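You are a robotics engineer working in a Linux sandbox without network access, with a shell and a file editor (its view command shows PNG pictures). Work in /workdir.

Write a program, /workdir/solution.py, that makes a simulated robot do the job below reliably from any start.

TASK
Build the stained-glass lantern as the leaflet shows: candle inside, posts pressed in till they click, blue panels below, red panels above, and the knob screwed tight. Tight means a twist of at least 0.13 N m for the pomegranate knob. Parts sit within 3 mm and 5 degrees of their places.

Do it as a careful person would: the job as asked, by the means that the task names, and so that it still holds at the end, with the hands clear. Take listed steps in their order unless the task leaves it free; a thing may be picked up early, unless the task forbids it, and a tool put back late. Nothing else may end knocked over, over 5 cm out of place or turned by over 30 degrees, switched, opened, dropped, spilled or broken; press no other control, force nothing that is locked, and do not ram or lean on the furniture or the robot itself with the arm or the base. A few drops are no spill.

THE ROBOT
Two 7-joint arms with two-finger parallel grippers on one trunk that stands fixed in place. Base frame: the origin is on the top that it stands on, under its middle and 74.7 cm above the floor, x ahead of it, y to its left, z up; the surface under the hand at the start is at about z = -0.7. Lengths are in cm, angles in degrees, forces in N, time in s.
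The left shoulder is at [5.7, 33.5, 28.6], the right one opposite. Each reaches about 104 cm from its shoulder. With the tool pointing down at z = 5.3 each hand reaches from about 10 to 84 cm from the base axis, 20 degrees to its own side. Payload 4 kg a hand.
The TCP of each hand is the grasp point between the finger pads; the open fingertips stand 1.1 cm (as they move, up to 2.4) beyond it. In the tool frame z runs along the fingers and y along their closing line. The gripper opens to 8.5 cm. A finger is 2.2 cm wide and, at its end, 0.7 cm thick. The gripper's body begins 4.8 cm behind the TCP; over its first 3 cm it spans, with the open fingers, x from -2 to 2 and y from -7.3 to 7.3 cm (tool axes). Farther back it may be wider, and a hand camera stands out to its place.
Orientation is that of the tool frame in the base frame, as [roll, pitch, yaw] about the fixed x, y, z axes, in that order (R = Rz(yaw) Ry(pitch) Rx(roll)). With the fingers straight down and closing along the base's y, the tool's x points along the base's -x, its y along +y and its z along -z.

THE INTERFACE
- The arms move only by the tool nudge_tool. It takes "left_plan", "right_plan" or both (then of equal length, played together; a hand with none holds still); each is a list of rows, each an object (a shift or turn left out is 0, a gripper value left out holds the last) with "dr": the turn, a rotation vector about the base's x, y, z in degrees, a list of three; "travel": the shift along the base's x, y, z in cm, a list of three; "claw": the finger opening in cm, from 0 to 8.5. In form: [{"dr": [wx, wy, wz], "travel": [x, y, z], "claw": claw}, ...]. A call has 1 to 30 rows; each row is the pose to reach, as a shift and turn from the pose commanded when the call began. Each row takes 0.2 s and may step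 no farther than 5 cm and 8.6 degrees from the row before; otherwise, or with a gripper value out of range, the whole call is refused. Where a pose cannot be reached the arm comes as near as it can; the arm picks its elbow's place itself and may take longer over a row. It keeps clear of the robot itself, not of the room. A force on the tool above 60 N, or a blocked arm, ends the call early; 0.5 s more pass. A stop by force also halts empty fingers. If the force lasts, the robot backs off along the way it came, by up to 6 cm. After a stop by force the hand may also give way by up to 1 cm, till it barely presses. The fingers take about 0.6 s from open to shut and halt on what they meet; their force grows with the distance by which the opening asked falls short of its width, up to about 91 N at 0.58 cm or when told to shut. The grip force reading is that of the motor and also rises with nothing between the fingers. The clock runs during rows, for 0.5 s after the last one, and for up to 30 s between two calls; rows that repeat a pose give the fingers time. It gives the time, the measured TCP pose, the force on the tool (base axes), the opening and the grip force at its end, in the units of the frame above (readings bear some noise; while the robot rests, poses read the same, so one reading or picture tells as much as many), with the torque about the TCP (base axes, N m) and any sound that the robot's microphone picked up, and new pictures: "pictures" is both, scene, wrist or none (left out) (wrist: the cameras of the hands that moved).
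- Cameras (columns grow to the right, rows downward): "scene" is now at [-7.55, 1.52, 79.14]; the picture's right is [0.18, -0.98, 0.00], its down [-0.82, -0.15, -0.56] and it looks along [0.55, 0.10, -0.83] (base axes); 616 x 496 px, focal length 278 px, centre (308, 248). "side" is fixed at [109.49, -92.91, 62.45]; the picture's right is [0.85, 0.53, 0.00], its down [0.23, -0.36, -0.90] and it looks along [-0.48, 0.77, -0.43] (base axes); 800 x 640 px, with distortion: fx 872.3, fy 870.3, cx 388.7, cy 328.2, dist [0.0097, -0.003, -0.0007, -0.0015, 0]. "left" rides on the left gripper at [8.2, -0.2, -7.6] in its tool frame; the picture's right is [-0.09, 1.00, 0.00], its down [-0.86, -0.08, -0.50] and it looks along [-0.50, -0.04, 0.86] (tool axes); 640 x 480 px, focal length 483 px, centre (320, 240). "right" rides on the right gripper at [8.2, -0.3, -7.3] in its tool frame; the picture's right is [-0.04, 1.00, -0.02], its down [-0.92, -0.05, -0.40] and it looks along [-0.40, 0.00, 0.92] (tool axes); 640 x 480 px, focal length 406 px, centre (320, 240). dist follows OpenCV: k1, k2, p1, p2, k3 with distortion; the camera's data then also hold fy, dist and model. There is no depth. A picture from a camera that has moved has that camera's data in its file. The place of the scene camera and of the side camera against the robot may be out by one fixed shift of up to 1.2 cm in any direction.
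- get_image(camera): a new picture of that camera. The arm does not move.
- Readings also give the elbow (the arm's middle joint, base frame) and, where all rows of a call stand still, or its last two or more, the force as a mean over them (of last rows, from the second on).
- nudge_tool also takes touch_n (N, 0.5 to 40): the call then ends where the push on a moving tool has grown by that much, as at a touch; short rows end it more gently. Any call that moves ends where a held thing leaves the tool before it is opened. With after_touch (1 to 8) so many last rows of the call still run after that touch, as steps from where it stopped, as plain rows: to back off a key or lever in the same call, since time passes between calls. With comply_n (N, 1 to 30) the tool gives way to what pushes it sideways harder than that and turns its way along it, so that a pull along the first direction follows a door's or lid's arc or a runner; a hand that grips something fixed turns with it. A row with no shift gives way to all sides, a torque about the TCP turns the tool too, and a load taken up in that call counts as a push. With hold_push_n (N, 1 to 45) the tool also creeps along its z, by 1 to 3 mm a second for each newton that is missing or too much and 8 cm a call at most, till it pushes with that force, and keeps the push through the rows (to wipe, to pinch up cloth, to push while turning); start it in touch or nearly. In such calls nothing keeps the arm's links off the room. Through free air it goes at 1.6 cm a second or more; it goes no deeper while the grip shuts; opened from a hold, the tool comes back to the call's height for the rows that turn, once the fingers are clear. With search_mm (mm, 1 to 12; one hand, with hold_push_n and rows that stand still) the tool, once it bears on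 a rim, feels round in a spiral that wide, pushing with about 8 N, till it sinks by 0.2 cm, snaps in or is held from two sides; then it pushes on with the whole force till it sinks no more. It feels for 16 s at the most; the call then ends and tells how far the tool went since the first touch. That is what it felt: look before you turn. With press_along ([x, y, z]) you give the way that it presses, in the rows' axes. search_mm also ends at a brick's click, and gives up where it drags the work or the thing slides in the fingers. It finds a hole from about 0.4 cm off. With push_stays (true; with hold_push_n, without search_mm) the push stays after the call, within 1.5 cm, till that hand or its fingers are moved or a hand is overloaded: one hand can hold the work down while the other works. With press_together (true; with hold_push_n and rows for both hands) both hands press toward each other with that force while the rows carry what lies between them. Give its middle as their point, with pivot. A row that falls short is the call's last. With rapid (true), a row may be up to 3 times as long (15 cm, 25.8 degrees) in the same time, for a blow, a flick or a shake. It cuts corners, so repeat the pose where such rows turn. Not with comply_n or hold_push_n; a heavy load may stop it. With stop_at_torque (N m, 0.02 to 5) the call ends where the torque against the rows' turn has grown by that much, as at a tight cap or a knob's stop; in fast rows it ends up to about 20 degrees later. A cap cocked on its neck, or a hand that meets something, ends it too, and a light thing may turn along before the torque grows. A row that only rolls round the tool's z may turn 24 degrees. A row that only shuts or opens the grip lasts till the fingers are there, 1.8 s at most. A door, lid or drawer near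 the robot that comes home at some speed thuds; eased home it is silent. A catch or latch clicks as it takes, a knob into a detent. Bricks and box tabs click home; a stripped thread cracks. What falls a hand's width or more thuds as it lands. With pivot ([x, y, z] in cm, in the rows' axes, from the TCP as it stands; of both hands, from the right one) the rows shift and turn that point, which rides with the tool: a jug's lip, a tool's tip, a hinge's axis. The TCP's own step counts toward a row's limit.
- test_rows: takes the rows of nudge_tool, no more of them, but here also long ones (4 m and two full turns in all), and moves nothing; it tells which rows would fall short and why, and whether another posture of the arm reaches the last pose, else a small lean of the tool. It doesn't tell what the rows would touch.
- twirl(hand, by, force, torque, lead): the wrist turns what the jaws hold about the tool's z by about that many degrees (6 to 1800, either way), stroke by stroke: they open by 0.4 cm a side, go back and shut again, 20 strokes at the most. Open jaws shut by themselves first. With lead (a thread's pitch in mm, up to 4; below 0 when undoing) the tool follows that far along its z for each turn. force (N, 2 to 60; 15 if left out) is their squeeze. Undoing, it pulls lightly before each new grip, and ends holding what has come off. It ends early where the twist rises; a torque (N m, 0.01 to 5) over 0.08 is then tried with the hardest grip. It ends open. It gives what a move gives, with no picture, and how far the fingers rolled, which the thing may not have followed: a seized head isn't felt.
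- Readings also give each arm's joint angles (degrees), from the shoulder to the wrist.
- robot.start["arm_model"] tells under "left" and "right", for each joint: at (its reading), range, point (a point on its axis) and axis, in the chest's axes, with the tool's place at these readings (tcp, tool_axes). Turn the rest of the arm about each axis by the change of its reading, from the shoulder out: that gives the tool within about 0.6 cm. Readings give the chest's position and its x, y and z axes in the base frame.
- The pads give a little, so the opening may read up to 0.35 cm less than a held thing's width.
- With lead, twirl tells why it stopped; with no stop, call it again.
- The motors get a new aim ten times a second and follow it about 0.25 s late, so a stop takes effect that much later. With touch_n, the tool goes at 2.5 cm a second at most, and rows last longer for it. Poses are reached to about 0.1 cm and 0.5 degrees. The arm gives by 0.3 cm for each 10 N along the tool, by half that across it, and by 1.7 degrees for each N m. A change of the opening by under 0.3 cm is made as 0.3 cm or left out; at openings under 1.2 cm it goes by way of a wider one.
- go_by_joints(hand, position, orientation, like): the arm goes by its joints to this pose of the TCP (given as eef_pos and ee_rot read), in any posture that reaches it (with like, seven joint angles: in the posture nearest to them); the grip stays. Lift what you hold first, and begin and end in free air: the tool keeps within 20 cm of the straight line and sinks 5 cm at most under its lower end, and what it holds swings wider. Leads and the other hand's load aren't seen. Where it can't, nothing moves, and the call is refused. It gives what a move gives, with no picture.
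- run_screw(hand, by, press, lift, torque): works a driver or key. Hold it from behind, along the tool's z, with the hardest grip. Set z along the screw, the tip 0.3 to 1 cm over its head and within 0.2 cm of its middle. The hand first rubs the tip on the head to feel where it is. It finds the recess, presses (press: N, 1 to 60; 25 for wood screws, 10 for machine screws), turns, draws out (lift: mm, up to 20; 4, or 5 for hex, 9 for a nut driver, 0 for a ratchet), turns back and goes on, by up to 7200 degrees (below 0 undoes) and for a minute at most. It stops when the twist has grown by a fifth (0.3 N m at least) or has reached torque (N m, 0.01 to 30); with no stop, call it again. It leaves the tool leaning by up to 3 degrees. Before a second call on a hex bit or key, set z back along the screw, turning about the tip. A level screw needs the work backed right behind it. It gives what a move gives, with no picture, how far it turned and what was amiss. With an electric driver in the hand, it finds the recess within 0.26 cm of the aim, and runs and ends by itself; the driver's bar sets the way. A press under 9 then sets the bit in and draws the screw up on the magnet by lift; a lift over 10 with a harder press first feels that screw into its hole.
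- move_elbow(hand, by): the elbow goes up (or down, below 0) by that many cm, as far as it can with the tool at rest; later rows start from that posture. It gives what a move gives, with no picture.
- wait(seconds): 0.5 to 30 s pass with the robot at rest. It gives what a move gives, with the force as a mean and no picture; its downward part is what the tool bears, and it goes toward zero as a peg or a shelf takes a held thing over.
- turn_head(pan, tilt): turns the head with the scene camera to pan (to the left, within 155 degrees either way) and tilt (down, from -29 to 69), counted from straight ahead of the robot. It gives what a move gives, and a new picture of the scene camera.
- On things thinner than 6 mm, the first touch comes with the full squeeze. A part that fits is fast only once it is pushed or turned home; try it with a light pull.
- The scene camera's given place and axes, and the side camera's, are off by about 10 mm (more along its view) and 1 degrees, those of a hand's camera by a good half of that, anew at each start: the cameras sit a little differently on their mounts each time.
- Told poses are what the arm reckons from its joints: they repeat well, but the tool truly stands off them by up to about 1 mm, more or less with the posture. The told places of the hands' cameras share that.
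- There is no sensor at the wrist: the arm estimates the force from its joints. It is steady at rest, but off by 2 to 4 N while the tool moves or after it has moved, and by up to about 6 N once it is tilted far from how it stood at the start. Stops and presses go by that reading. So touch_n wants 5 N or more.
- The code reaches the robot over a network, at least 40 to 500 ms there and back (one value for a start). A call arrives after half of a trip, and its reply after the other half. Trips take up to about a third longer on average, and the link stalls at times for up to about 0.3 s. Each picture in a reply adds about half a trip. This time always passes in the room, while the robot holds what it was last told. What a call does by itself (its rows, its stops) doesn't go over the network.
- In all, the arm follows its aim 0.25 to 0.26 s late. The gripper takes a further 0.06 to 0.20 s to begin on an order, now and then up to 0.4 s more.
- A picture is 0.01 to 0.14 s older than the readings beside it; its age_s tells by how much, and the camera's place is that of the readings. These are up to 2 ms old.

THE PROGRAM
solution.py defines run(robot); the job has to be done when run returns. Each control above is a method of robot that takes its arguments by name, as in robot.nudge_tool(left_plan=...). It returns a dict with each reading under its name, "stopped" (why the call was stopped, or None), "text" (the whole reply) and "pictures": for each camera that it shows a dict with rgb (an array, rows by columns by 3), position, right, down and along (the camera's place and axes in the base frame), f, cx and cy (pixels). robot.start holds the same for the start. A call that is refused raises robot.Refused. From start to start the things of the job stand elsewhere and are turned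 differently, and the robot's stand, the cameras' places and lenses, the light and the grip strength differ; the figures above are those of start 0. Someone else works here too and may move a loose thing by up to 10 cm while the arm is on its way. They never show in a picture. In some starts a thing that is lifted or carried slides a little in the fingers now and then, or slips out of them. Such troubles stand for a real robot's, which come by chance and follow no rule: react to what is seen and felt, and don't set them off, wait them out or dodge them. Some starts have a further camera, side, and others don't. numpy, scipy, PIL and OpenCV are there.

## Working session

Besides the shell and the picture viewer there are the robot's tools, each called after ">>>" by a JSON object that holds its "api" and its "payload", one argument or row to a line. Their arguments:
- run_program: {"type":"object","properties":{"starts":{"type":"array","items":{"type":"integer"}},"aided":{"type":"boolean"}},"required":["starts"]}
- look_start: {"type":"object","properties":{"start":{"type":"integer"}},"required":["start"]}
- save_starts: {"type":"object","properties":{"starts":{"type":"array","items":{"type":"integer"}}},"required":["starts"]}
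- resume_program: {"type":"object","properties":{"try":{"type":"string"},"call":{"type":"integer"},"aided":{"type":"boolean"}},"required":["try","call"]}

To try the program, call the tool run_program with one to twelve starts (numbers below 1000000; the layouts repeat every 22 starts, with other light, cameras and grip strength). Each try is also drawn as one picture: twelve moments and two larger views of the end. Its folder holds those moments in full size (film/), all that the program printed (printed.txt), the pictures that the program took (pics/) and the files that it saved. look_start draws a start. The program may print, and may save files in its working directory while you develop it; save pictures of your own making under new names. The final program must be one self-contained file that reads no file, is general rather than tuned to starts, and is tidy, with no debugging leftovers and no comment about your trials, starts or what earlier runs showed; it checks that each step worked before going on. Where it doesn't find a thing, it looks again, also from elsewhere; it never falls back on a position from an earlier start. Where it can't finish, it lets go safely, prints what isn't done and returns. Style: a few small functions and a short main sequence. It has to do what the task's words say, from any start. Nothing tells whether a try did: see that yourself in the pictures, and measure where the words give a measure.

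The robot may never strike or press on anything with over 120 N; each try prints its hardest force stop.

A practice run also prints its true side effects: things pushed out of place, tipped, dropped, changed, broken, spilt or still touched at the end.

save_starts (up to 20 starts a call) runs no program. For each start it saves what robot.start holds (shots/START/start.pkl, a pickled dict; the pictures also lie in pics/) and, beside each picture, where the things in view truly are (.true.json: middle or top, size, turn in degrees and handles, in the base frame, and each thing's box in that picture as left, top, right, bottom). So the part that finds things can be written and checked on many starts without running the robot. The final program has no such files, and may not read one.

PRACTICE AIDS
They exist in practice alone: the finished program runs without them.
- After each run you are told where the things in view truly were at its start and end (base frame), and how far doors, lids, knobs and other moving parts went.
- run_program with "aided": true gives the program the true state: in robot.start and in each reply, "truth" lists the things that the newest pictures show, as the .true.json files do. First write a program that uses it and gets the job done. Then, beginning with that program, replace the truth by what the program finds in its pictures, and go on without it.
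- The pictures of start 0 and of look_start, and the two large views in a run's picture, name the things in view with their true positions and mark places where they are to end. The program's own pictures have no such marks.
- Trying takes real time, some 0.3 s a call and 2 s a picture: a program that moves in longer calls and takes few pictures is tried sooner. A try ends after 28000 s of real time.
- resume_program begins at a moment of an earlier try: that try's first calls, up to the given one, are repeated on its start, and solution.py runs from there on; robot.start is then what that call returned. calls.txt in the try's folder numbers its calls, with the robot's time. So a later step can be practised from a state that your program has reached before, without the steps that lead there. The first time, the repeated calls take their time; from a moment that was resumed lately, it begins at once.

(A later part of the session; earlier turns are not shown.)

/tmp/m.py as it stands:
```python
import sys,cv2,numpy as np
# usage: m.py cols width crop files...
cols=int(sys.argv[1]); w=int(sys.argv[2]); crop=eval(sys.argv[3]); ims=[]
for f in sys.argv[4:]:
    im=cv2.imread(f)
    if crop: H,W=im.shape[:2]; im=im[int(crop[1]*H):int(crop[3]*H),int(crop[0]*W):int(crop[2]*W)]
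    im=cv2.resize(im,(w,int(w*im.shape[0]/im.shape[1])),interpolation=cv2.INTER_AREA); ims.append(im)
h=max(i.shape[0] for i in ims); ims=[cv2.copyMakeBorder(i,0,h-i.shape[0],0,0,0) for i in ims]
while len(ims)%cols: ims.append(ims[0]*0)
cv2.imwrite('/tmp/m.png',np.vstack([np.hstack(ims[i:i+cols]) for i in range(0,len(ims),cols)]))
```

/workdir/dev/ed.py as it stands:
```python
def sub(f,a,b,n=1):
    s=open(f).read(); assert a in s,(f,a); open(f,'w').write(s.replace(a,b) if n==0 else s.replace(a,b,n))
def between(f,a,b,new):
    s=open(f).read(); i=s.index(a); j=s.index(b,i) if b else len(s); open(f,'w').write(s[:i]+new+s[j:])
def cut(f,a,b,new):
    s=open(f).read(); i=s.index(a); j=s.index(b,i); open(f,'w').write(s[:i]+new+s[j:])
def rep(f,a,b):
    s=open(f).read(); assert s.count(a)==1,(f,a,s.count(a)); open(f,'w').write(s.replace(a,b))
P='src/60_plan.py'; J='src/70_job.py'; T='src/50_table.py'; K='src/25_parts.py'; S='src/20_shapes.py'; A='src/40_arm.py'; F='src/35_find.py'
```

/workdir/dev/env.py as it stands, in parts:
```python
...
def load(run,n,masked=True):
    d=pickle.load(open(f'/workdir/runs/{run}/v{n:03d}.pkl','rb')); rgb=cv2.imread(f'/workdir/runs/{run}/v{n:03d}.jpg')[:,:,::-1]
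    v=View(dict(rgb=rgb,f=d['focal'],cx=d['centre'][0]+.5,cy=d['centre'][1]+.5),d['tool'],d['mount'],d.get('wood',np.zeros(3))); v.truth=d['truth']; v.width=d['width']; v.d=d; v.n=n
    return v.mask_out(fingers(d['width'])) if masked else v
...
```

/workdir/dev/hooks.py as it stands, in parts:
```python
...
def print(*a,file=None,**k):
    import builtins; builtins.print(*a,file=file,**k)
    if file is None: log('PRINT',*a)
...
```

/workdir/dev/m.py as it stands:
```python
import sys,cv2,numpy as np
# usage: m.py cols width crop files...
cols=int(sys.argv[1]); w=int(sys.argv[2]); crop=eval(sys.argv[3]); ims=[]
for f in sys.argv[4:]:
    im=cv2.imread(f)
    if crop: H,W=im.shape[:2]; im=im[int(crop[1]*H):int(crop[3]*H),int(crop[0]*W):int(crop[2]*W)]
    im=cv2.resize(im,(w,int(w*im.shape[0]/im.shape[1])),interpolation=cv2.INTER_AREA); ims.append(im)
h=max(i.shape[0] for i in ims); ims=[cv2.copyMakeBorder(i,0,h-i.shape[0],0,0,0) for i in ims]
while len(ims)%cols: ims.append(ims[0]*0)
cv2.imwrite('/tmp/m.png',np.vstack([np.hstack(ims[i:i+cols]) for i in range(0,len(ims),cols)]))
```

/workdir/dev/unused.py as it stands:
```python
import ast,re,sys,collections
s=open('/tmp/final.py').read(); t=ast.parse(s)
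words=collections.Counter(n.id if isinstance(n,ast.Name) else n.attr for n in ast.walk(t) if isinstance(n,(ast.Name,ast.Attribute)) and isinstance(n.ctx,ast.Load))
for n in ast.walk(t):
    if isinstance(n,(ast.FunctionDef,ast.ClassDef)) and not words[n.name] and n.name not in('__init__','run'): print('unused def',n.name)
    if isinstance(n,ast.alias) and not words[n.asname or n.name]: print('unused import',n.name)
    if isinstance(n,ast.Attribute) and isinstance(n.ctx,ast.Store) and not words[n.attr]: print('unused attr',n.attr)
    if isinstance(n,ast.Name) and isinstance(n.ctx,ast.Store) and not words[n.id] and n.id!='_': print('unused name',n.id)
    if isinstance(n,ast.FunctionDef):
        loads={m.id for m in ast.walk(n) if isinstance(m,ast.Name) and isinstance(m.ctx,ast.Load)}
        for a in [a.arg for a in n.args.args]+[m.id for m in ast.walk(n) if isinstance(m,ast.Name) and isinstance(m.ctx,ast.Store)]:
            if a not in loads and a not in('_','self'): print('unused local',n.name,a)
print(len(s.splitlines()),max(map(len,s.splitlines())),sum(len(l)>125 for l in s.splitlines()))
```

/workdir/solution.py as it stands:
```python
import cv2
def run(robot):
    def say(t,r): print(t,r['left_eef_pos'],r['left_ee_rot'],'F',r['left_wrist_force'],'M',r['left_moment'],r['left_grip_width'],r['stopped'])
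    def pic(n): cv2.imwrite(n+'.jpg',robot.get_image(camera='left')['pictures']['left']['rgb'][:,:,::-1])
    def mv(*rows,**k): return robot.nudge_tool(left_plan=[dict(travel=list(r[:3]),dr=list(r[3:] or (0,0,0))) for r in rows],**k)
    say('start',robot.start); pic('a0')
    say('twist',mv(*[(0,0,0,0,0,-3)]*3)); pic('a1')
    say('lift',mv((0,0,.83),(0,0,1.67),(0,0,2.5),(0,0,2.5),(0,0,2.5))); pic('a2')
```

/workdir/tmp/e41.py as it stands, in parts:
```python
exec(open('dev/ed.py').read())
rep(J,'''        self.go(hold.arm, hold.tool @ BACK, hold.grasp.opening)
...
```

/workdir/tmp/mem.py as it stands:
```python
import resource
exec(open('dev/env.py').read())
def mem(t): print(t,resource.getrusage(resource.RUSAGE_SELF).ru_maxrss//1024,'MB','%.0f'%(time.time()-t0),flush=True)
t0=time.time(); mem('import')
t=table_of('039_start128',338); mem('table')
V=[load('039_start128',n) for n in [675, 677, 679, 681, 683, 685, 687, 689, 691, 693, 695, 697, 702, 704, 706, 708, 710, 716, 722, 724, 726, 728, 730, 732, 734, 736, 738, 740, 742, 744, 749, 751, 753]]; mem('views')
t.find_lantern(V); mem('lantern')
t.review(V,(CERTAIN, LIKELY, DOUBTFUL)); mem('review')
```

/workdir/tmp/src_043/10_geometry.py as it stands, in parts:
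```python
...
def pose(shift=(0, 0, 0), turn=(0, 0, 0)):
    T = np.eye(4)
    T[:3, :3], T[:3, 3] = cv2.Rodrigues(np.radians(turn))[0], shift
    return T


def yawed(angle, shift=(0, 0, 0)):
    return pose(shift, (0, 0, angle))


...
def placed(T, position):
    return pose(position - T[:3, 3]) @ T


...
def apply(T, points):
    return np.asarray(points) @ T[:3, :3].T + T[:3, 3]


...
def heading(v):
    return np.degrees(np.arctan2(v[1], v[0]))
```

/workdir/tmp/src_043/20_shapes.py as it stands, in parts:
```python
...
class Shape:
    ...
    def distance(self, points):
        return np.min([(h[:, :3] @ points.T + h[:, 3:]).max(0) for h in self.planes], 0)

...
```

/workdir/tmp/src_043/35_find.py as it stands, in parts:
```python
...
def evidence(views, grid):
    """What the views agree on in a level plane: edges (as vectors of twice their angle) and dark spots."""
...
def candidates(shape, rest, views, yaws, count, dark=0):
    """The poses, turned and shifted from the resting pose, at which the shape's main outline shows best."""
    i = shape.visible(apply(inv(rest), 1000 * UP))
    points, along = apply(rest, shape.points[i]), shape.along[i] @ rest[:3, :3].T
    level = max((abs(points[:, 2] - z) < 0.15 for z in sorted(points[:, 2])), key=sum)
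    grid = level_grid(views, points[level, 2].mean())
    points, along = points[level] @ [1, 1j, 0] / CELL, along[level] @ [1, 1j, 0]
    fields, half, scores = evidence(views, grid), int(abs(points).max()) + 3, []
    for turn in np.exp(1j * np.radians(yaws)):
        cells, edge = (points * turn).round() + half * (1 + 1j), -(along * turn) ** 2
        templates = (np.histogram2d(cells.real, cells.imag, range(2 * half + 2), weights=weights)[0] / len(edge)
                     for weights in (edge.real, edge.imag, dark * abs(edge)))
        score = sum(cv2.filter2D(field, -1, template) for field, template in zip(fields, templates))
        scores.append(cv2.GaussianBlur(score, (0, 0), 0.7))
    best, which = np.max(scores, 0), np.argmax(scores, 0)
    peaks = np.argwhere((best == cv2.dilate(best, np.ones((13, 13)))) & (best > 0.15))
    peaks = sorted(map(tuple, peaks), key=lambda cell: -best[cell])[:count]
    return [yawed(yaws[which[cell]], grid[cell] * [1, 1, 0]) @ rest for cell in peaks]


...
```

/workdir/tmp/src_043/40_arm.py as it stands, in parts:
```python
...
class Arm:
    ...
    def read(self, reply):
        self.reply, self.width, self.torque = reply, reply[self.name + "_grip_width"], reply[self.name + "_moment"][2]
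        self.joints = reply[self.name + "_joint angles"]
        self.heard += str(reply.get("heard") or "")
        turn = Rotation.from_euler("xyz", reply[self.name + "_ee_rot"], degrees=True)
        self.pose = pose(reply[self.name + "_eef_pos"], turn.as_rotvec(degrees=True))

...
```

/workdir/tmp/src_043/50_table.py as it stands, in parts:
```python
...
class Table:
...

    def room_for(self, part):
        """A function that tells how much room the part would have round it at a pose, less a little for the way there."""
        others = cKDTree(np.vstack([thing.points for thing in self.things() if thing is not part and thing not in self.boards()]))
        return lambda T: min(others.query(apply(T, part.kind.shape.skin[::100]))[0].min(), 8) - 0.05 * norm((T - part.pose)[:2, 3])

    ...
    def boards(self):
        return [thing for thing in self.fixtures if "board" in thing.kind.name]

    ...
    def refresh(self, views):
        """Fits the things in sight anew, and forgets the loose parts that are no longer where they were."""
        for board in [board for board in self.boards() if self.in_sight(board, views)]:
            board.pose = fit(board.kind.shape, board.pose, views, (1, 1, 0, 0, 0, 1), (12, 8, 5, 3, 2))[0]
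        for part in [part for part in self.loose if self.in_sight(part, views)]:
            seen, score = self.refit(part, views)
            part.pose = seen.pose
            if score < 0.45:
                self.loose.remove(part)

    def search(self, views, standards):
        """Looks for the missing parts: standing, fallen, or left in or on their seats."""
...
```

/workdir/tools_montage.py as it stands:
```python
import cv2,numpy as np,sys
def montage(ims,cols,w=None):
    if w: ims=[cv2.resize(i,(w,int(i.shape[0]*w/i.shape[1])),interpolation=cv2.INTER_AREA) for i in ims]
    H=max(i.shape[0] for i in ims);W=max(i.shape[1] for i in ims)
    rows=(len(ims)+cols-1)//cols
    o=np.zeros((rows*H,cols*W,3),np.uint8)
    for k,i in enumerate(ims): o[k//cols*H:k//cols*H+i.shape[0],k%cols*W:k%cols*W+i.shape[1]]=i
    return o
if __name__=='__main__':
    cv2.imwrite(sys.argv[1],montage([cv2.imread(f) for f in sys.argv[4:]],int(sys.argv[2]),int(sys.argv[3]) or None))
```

```bash
cd /workdir; export OMP_NUM_THREADS=1 OPENBLAS_NUM_THREADS=1; cat > tmp/py.py <<'EOF'
import re
exec(open('dev/env.py').read())
R=[];Q=[]
for d in sorted(glob.glob('runs/0[23]*_start*')):
    S=sorted(glob.glob(d+'/s[0-9]*.pkl'))
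    if not S or not os.path.exists(d+'/log.txt'): continue
    s=pickle.load(open(S[0],'rb')); fx={n:T for n,T,*_ in s['fixtures']}
    if 'post board' not in fx or 'panel board' not in fx: print(d,'no board'); continue
    row=[]
    for l in open(d+'/log.txt'):
        m=re.search(r'plan \w+ (post|blue panel|red panel) SEAT.* from \[(.*?)\] y(\S+) t(\S+)',l)
        if m:
            B=fx['post board' if m[1]=='post' else 'panel board']; p=apply(inv(B),np.array(m[2].split(),float))/s['size']; a=(float(m[3])-heading(B[:3,0])+45)%90-45
            if m[1]=='post':
                e=min((p[:2]-(-3.3,y) for y in (-9.9,-3.3,3.3,9.9)),key=norm)
                if abs(e).max()<2.3: row.append('(%.1f %.1f a%.1f t%s)'%(*e,a,m[4]))
            else:
                e=min((p[0]-x for x in (-3.85, 1.45, 6.7, 12)),key=abs)
                if abs(e)<.6 and float(m[4])<10: Q.append(a)
    if row: print(d[5:],*row)
Q=np.array(Q); print(len(Q),np.percentile(abs(Q),[50,90,97,100]))
EOF
python tmp/py.py
```

```text
020_start23 (-0.0 -0.0 a-0.3 t0.0) (-0.0 0.0 a-0.1 t0.0) (-0.0 -0.0 a0.4 t0.0) (-0.0 -0.0 a0.1 t0.0)
020_start30 (-0.0 0.1 a-2.9 t0.0) (-0.0 0.0 a0.5 t0.0) (-0.0 0.0 a-0.1 t0.0)
023_start44 (0.0 -0.0 a0.2 t0.0) (-0.0 -0.0 a-0.0 t0.0)
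023_start49 (-1.3 2.3 a5.7 t0.0) (-0.0 -0.0 a0.0 t0.0) (-0.1 -0.1 a-0.1 t0.0) (-0.0 -0.0 a-0.1 t0.0)
023_start50 (-0.1 0.0 a4.6 t0.0) (-0.1 -0.0 a-4.0 t0.0) (-0.1 -0.0 a0.1 t0.0)
023_start61 (-0.0 0.0 a-2.0 t0.0) (-0.0 0.0 a0.2 t0.0) (-0.1 -0.0 a0.2 t0.0)
024_start46 (-0.0 -0.0 a-0.1 t0.0) (-0.0 0.0 a-0.0 t0.0) (-0.0 0.0 a-3.6 t0.2) (-0.0 -0.0 a0.4 t0.0)
024_start47 (-0.1 0.0 a-0.0 t0.0) (-0.1 -0.0 a0.1 t0.0) (-0.1 0.0 a0.2 t0.0) (-0.1 -0.0 a4.7 t0.0)
024_start53 (-0.0 0.1 a3.9 t0.0) (-0.1 0.0 a0.2 t0.0) (-0.1 0.1 a0.1 t0.0)
024_start54 (-0.0 -0.0 a-0.0 t0.0) (-0.0 -0.0 a0.1 t0.0)
024_start63 (0.0 0.0 a-0.1 t0.0) (-1.9 -2.1 a-17.2 t0.0) (-0.0 -0.0 a-4.1 t0.0) (-0.0 0.0 a0.0 t0.0)
024_start65 (-0.1 0.1 a0.1 t0.0) (-1.2 -2.3 a-12.0 t0.0) (-0.1 0.1 a0.2 t0.0) (-0.1 0.0 a3.9 t0.0)
025_start48 (-0.1 -0.0 a-0.1 t0.1) (-0.1 -0.0 a-0.1 t0.0) (-0.1 -0.0 a-3.1 t0.2)
025_start51 (1.9 -1.5 a-31.0 t0.0) (-0.1 0.0 a0.4 t0.0) (-0.1 0.0 a-4.0 t0.0) (2.0 -1.5 a-30.0 t0.0)
026_start55 (-0.1 -0.0 a-4.6 t0.0) (-0.0 0.0 a0.2 t0.0) (-0.0 0.0 a2.8 t0.0)
026_start56 (-0.0 0.0 a0.2 t0.0) (-0.0 -0.0 a4.2 t0.0) (2.0 -1.9 a-15.8 t0.0)
026_start57 (-0.1 0.1 a-0.2 t0.0) (-0.1 0.1 a0.1 t0.0) (-0.1 0.0 a4.3 t0.0) (2.3 -0.5 a-1.3 t0.0)
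026_start59 (-0.0 -0.0 a5.1 t0.0) (0.0 -0.0 a-4.1 t0.0) (-0.0 -0.0 a1.2 t0.0) (-0.0 -0.0 a-0.6 t0.0)
026_start60 (-0.0 -0.0 a0.1 t0.0) (-0.0 0.0 a-2.3 t0.1) (-0.1 -0.0 a0.1 t0.0) (-0.0 0.1 a0.2 t0.0)
026_start62 (0.0 0.0 a0.2 t0.0) (-0.0 0.1 a0.1 t0.0)
026_start64 (-0.0 0.1 a0.1 t0.0) (-0.0 0.0 a0.1 t0.0) (-0.1 0.1 a0.1 t0.0) (-0.0 0.1 a-4.4 t0.0)
026_start83 (-0.0 0.1 a0.2 t0.0) (-0.0 0.0 a0.3 t0.1) (-0.0 0.0 a-3.1 t0.1)
030_start110 (-0.1 0.0 a0.1 t0.0) (-0.1 0.0 a-0.1 t0.0)
030_start111 (-0.1 0.0 a0.4 t0.0) (-0.0 0.0 a0.5 t0.0) (-0.1 0.0 a-0.1 t0.0) (-0.1 -0.0 a-0.1 t0.0)
030_start115 (-0.0 0.0 a-0.1 t0.0) (-0.0 0.0 a-0.0 t0.0) (-0.0 -0.0 a0.1 t0.0)
030_start116 (-0.1 0.0 a4.7 t0.0) (-0.1 -0.0 a-0.2 t0.0) (-0.0 -0.0 a-4.3 t0.0)
030_start118 (0.0 -0.0 a0.1 t0.0) (0.0 -0.0 a-3.7 t0.0) (0.0 -0.0 a-0.1 t0.0)
030_start124 (-0.0 0.0 a0.4 t0.0) (-0.0 0.0 a4.4 t0.0) (-0.0 0.0 a0.2 t0.0)
035_start111 (-0.0 0.0 a-0.2 t0.0) (-0.0 -0.0 a0.1 t0.0) (-0.0 -0.0 a-0.2 t0.0) (-0.0 -0.0 a-0.2 t0.0)
035_start120 (-0.0 0.1 a0.1 t0.0) (-0.0 0.0 a-0.1 t0.0)
035_start124 (0.0 -0.0 a4.4 t0.0) (-0.0 0.0 a0.2 t0.0) (-0.0 0.0 a0.3 t0.0)
035_start131 (-0.1 0.0 a-0.1 t0.0) (-1.3 -2.3 a-12.0 t0.0) (-0.1 0.0 a0.1 t0.0) (-0.1 0.0 a5.3 t0.0)
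037_start112 (-0.1 -0.0 a-0.3 t0.0) (-0.1 0.1 a-4.3 t0.0) (-0.1 0.0 a0.5 t0.0) (-0.1 0.1 a-0.0 t0.0)
037_start113 (-0.0 0.0 a0.0 t0.0) (-0.0 0.0 a0.1 t0.0) (-0.0 0.0 a0.1 t0.0) (-0.0 -0.0 a5.1 t0.0)
037_start114 (0.0 0.1 a-0.0 t0.0) (-0.0 -0.0 a-0.1 t0.0)
037_start117 (2.1 -1.5 a-31.0 t0.0) (-0.0 0.1 a-4.3 t0.0) (-0.0 0.1 a0.2 t0.0)
037_start119 (-0.1 -0.0 a-0.0 t0.0) (-0.1 0.0 a0.1 t0.0) (-0.1 -0.0 a3.3 t0.0)
037_start121 (-0.1 0.1 a-4.5 t0.0) (-0.1 0.1 a-0.1 t0.0) (-0.1 0.1 a2.7 t0.0)
038_start122 (-0.1 0.0 a4.7 t0.0) (2.0 -1.9 a-16.1 t0.0) (-0.1 0.0 a-0.1 t0.0)
038_start123 (-0.1 0.1 a0.2 t0.0) (-0.1 0.1 a0.4 t0.0) (-0.1 0.0 a4.1 t0.0) (2.3 -0.5 a-1.1 t0.0)
038_start125 (0.0 -0.0 a3.6 t0.0) (-0.0 0.0 a1.3 t0.0) (-0.0 -0.0 a-3.5 t0.0) (-0.0 0.0 a-0.6 t0.0)
038_start126 (-0.0 0.1 a0.0 t0.0) (-0.0 0.0 a-2.4 t0.0) (-0.0 0.1 a0.0 t0.0) (-0.0 0.0 a0.0 t0.0)
039_start127 (0.0 0.0 a-3.9 t0.0) (0.0 0.0 a0.0 t0.0) (0.0 0.0 a0.3 t0.0)
039_start128 (-0.1 -0.1 a-0.0 t0.0) (-0.1 -0.0 a0.2 t0.0)
039_start129 (-1.9 -2.1 a-17.3 t0.0) (0.0 -0.0 a0.0 t0.0) (-0.0 -0.0 a-3.1 t0.0) (-0.1 -0.0 a-0.2 t0.0)
039_start130 (-0.0 0.0 a0.3 t0.0) (-0.0 -0.0 a0.1 t0.0) (-0.0 0.0 a0.2 t0.0) (-0.0 0.0 a-4.3 t0.0)
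039_start132 (-0.1 0.0 a0.1 t0.0) (-0.1 0.0 a0.1 t0.0)
039_start137 (-0.0 0.0 a-0.1 t0.0) (-0.1 0.1 a0.0 t0.0) (-0.1 0.0 a0.1 t0.0)
039_start138 (-0.0 0.1 a4.6 t0.0) (-0.1 -0.0 a-0.2 t0.0) (-0.0 0.0 a-4.3 t0.0)
039_start140 (-0.0 -0.0 a-4.0 t0.0) (-0.0 -0.0 a-0.1 t0.0) (-0.0 0.0 a-0.8 t0.0)
147 [0.078 0.291 0.539 0.911]
```

```bash
cd /workdir; export OMP_NUM_THREADS=1 OPENBLAS_NUM_THREADS=1; cat > tmp/e46.py <<'EOF'
exec(open('dev/ed.py').read())
rep(F,'''    fields, half, scores = evidence(views, grid), int(abs(points).max()) + 3, []
    for turn in np.exp(1j * np.radians(yaws)):
''','''    fields, half, best, best_yaw = evidence(views, grid), int(abs(points).max()) + 3, 0, 0
    for yaw, turn in zip(yaws, np.exp(1j * np.radians(yaws))):
''')
rep(F,'''        scores.append(cv2.GaussianBlur(score, (0, 0), 0.7))
    best, which = np.max(scores, 0), np.argmax(scores, 0)
''','''        score = cv2.GaussianBlur(score, (0, 0), 0.7)
        best, best_yaw = np.maximum(best, score), np.where(score > best, yaw, best_yaw)
''')
rep(F,'yawed(yaws[which[cell]], grid','yawed(best_yaw[cell], grid')
rep(T,'''    def room_for(self, part):
''','''    def square_up(self, post):
        """A post in a socket has to be taken square with it, or it would jam there and lift the board."""
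        for board in self.boards():
            if board.kind.shape.distance(apply(inv(board.pose) @ post.pose, [0.6 * UP]))[0] < -0.4:
                post.pose = placed(board.pose, post.pose[:3, 3])

    def room_for(self, part):
''')
rep(J,'''            part.pose = seen.pose

    def sight''','''            part.pose = seen.pose
        if part.kind.name == "post":
            self.table.square_up(part)

    def sight''')
EOF
python tmp/e46.py; grep -n "candidates(" src/*; (timeout 560 python tmp/mem.py > /tmp/mem.txt 2>&1 &  timeout 500 python dev/mock.py 23 24 27 28 32 35 36 38 > /tmp/m2.txt 2>&1; wait); cat /tmp/mem.txt; cut -c1-200 /tmp/m2.txt
```

```text
src/35_find.py:30:def candidates(shape, rest, views, yaws, count, dark=0):
src/45_calibrate.py:37:        for T in candidates(shape, pose(-0.5 * UP), views, np.arange(0, 90, 3), 3):
src/50_table.py:155:        poses = candidates(kind.shape, self.resting(kind), views, np.arange(-45, 45, 1.5), 99)
src/50_table.py:166:            poses += candidates(kind.shape, rest, views, np.arange(0, 360 / alike, 17 / radius), count, kind.name in ("post", "knob"))
import 84 MB 0
table 105 MB 0
views 263 MB 0
lantern 381 MB 186
review 384 MB 436
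23 U l20 l20 l20 l l r r r r r r rH[-3.2  2.1  0. ]>[-0.8  0.   2. ]90 rH[-3.2  2.1  0. ]>[0.8 0.  2. ]90 r r r r l10 l10 r 45s
24 U l10 l10 l l l r r r r r20 r10 r10 l r r r r l l relay(l knob [32. 38.]->[38. 24.]) r 51s
27 U l10 l10 l10 l10 l r r r r r10 r20 !UNREACH[56.12 -1.94 23.86] yaw -3.8 tilt 160.0 r10 relay(r rail [ 23. -35.]->[ 38. -12.]) r r r r r l10 l10 relay(l knob [42. 39.]->[38. 24.]) r 52s
28 U l30 l30 l10 l10 l r r r r r r r r20 r r r r l10 l10 r 41s
32 U l l l l l r r r r r10 r10 r relay(r rail [ 54. -15.]->[ 38. -24.]) r10 r r r r l l l 44s
35 U relay(l base [55.  3.]->[52.  0.]) l30 l10 l l l r r r r r r r20 r10 r r r r l l relay(l knob [35. 31.]->[46. 32.]) l 49s
36 U relay(l base [65.  4.]->[50. -2.]) l10 l10 l l l r r r r r r r r20 r r r r l l l 43s
38 U U relay(l base [54.  8.]->[42.  8.]) l20 l l l l r r r r r r r10 l r r r r l l relay(l knob [35. 39.]->[46. 40.]) l 54s
{'rail': 9.6}
```

```bash
cd /workdir; python dev/m.py 4 440 None $(for n in 300 302 303 304 305 306 307 308; do ls runs/043_start$n/pics/*.png | sort -t/ -k4 -n | tail -2; done)
```

```text
(no output)
```

View /tmp/m.png

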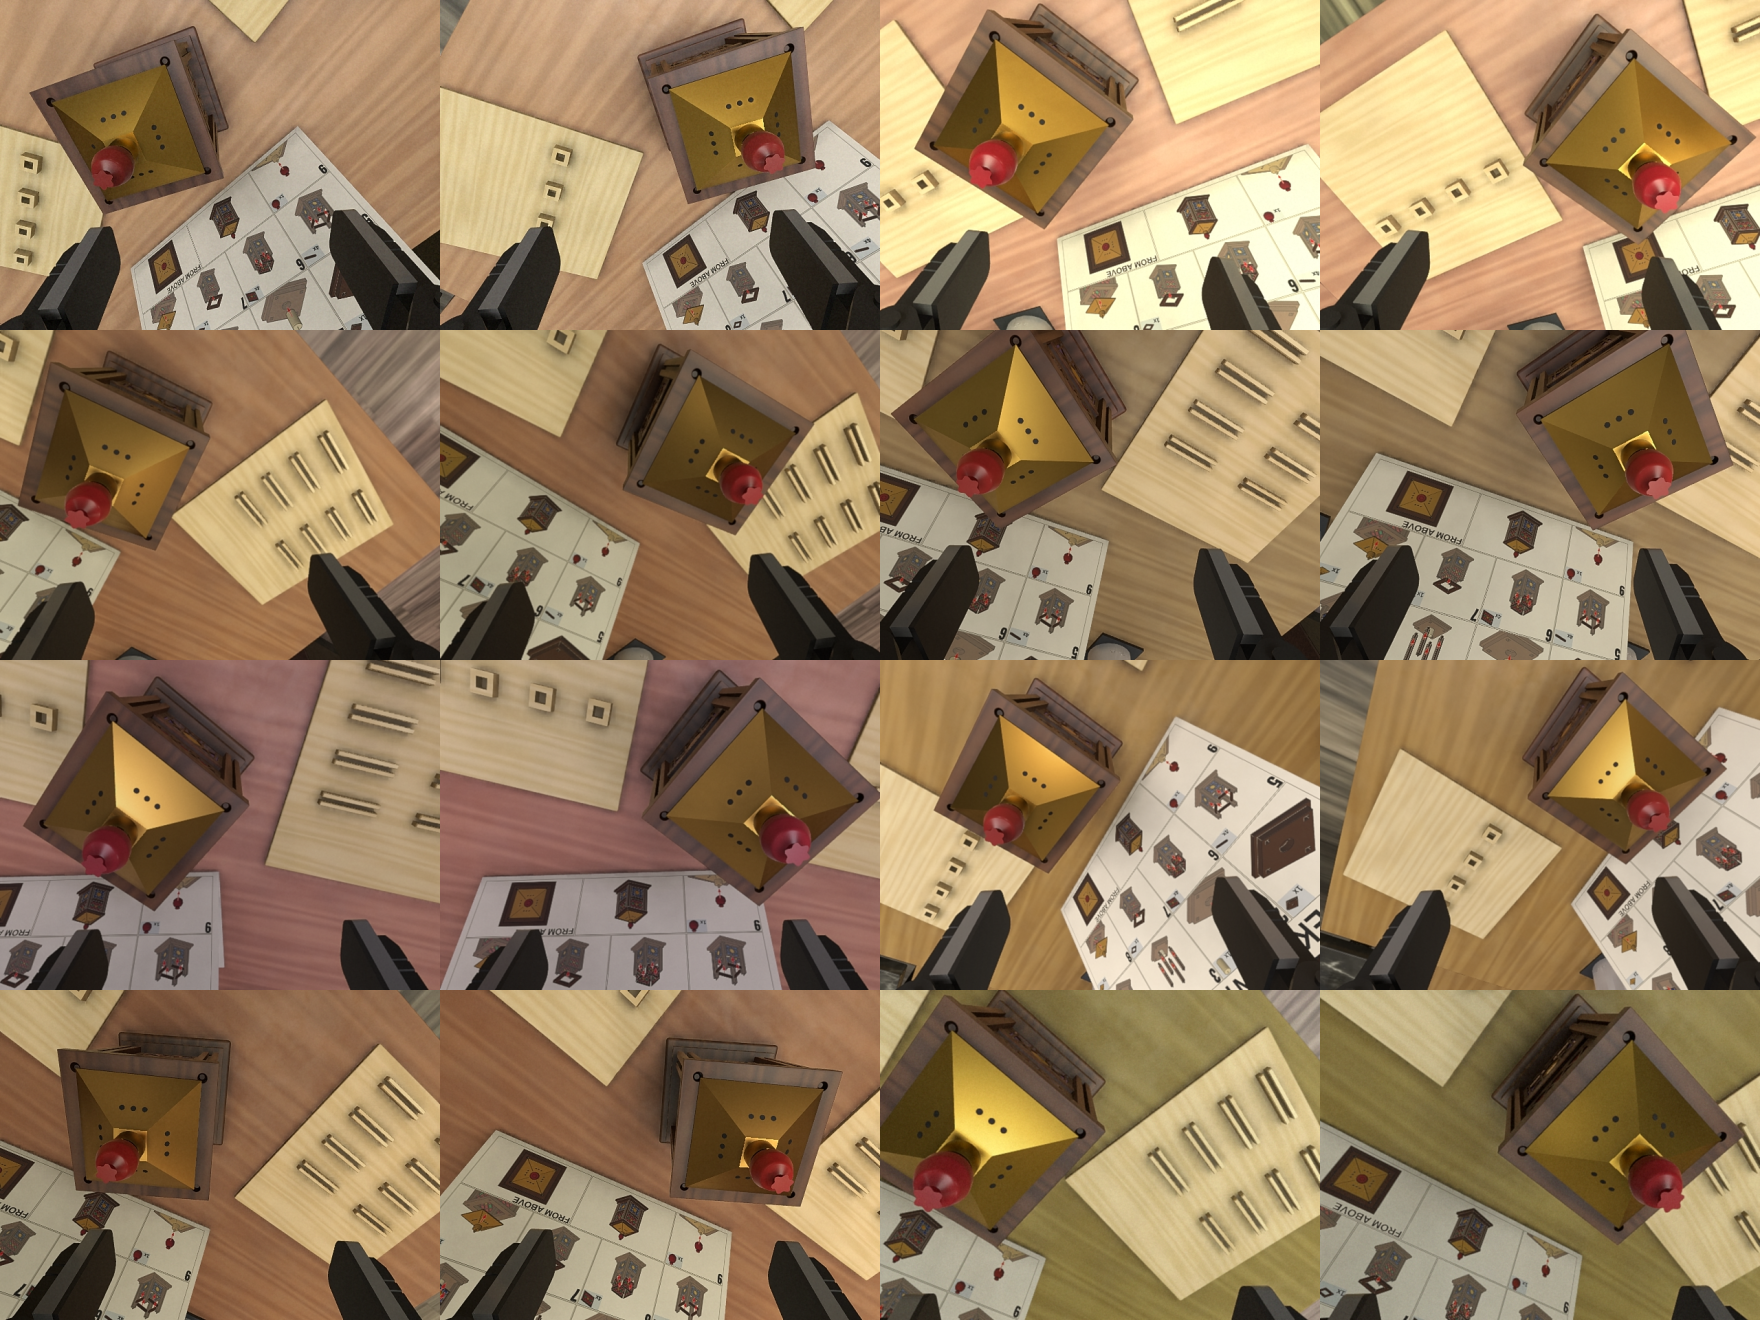

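```bash
cd /workdir; cat > final.sh <<'EOF'
cat src/[0-9]*.py > /tmp/final.py; python dev/unused.py
python -c "
s=open('/tmp/final.py').read().rstrip()+'\n'; compile(s,'s','exec'); open('/workdir/solution.py','w').write(s)"
EOF
sh final.sh; cp solution.py tmp/final_046.py; cp -r src tmp/src_046
```

```text
1655 141 22
```

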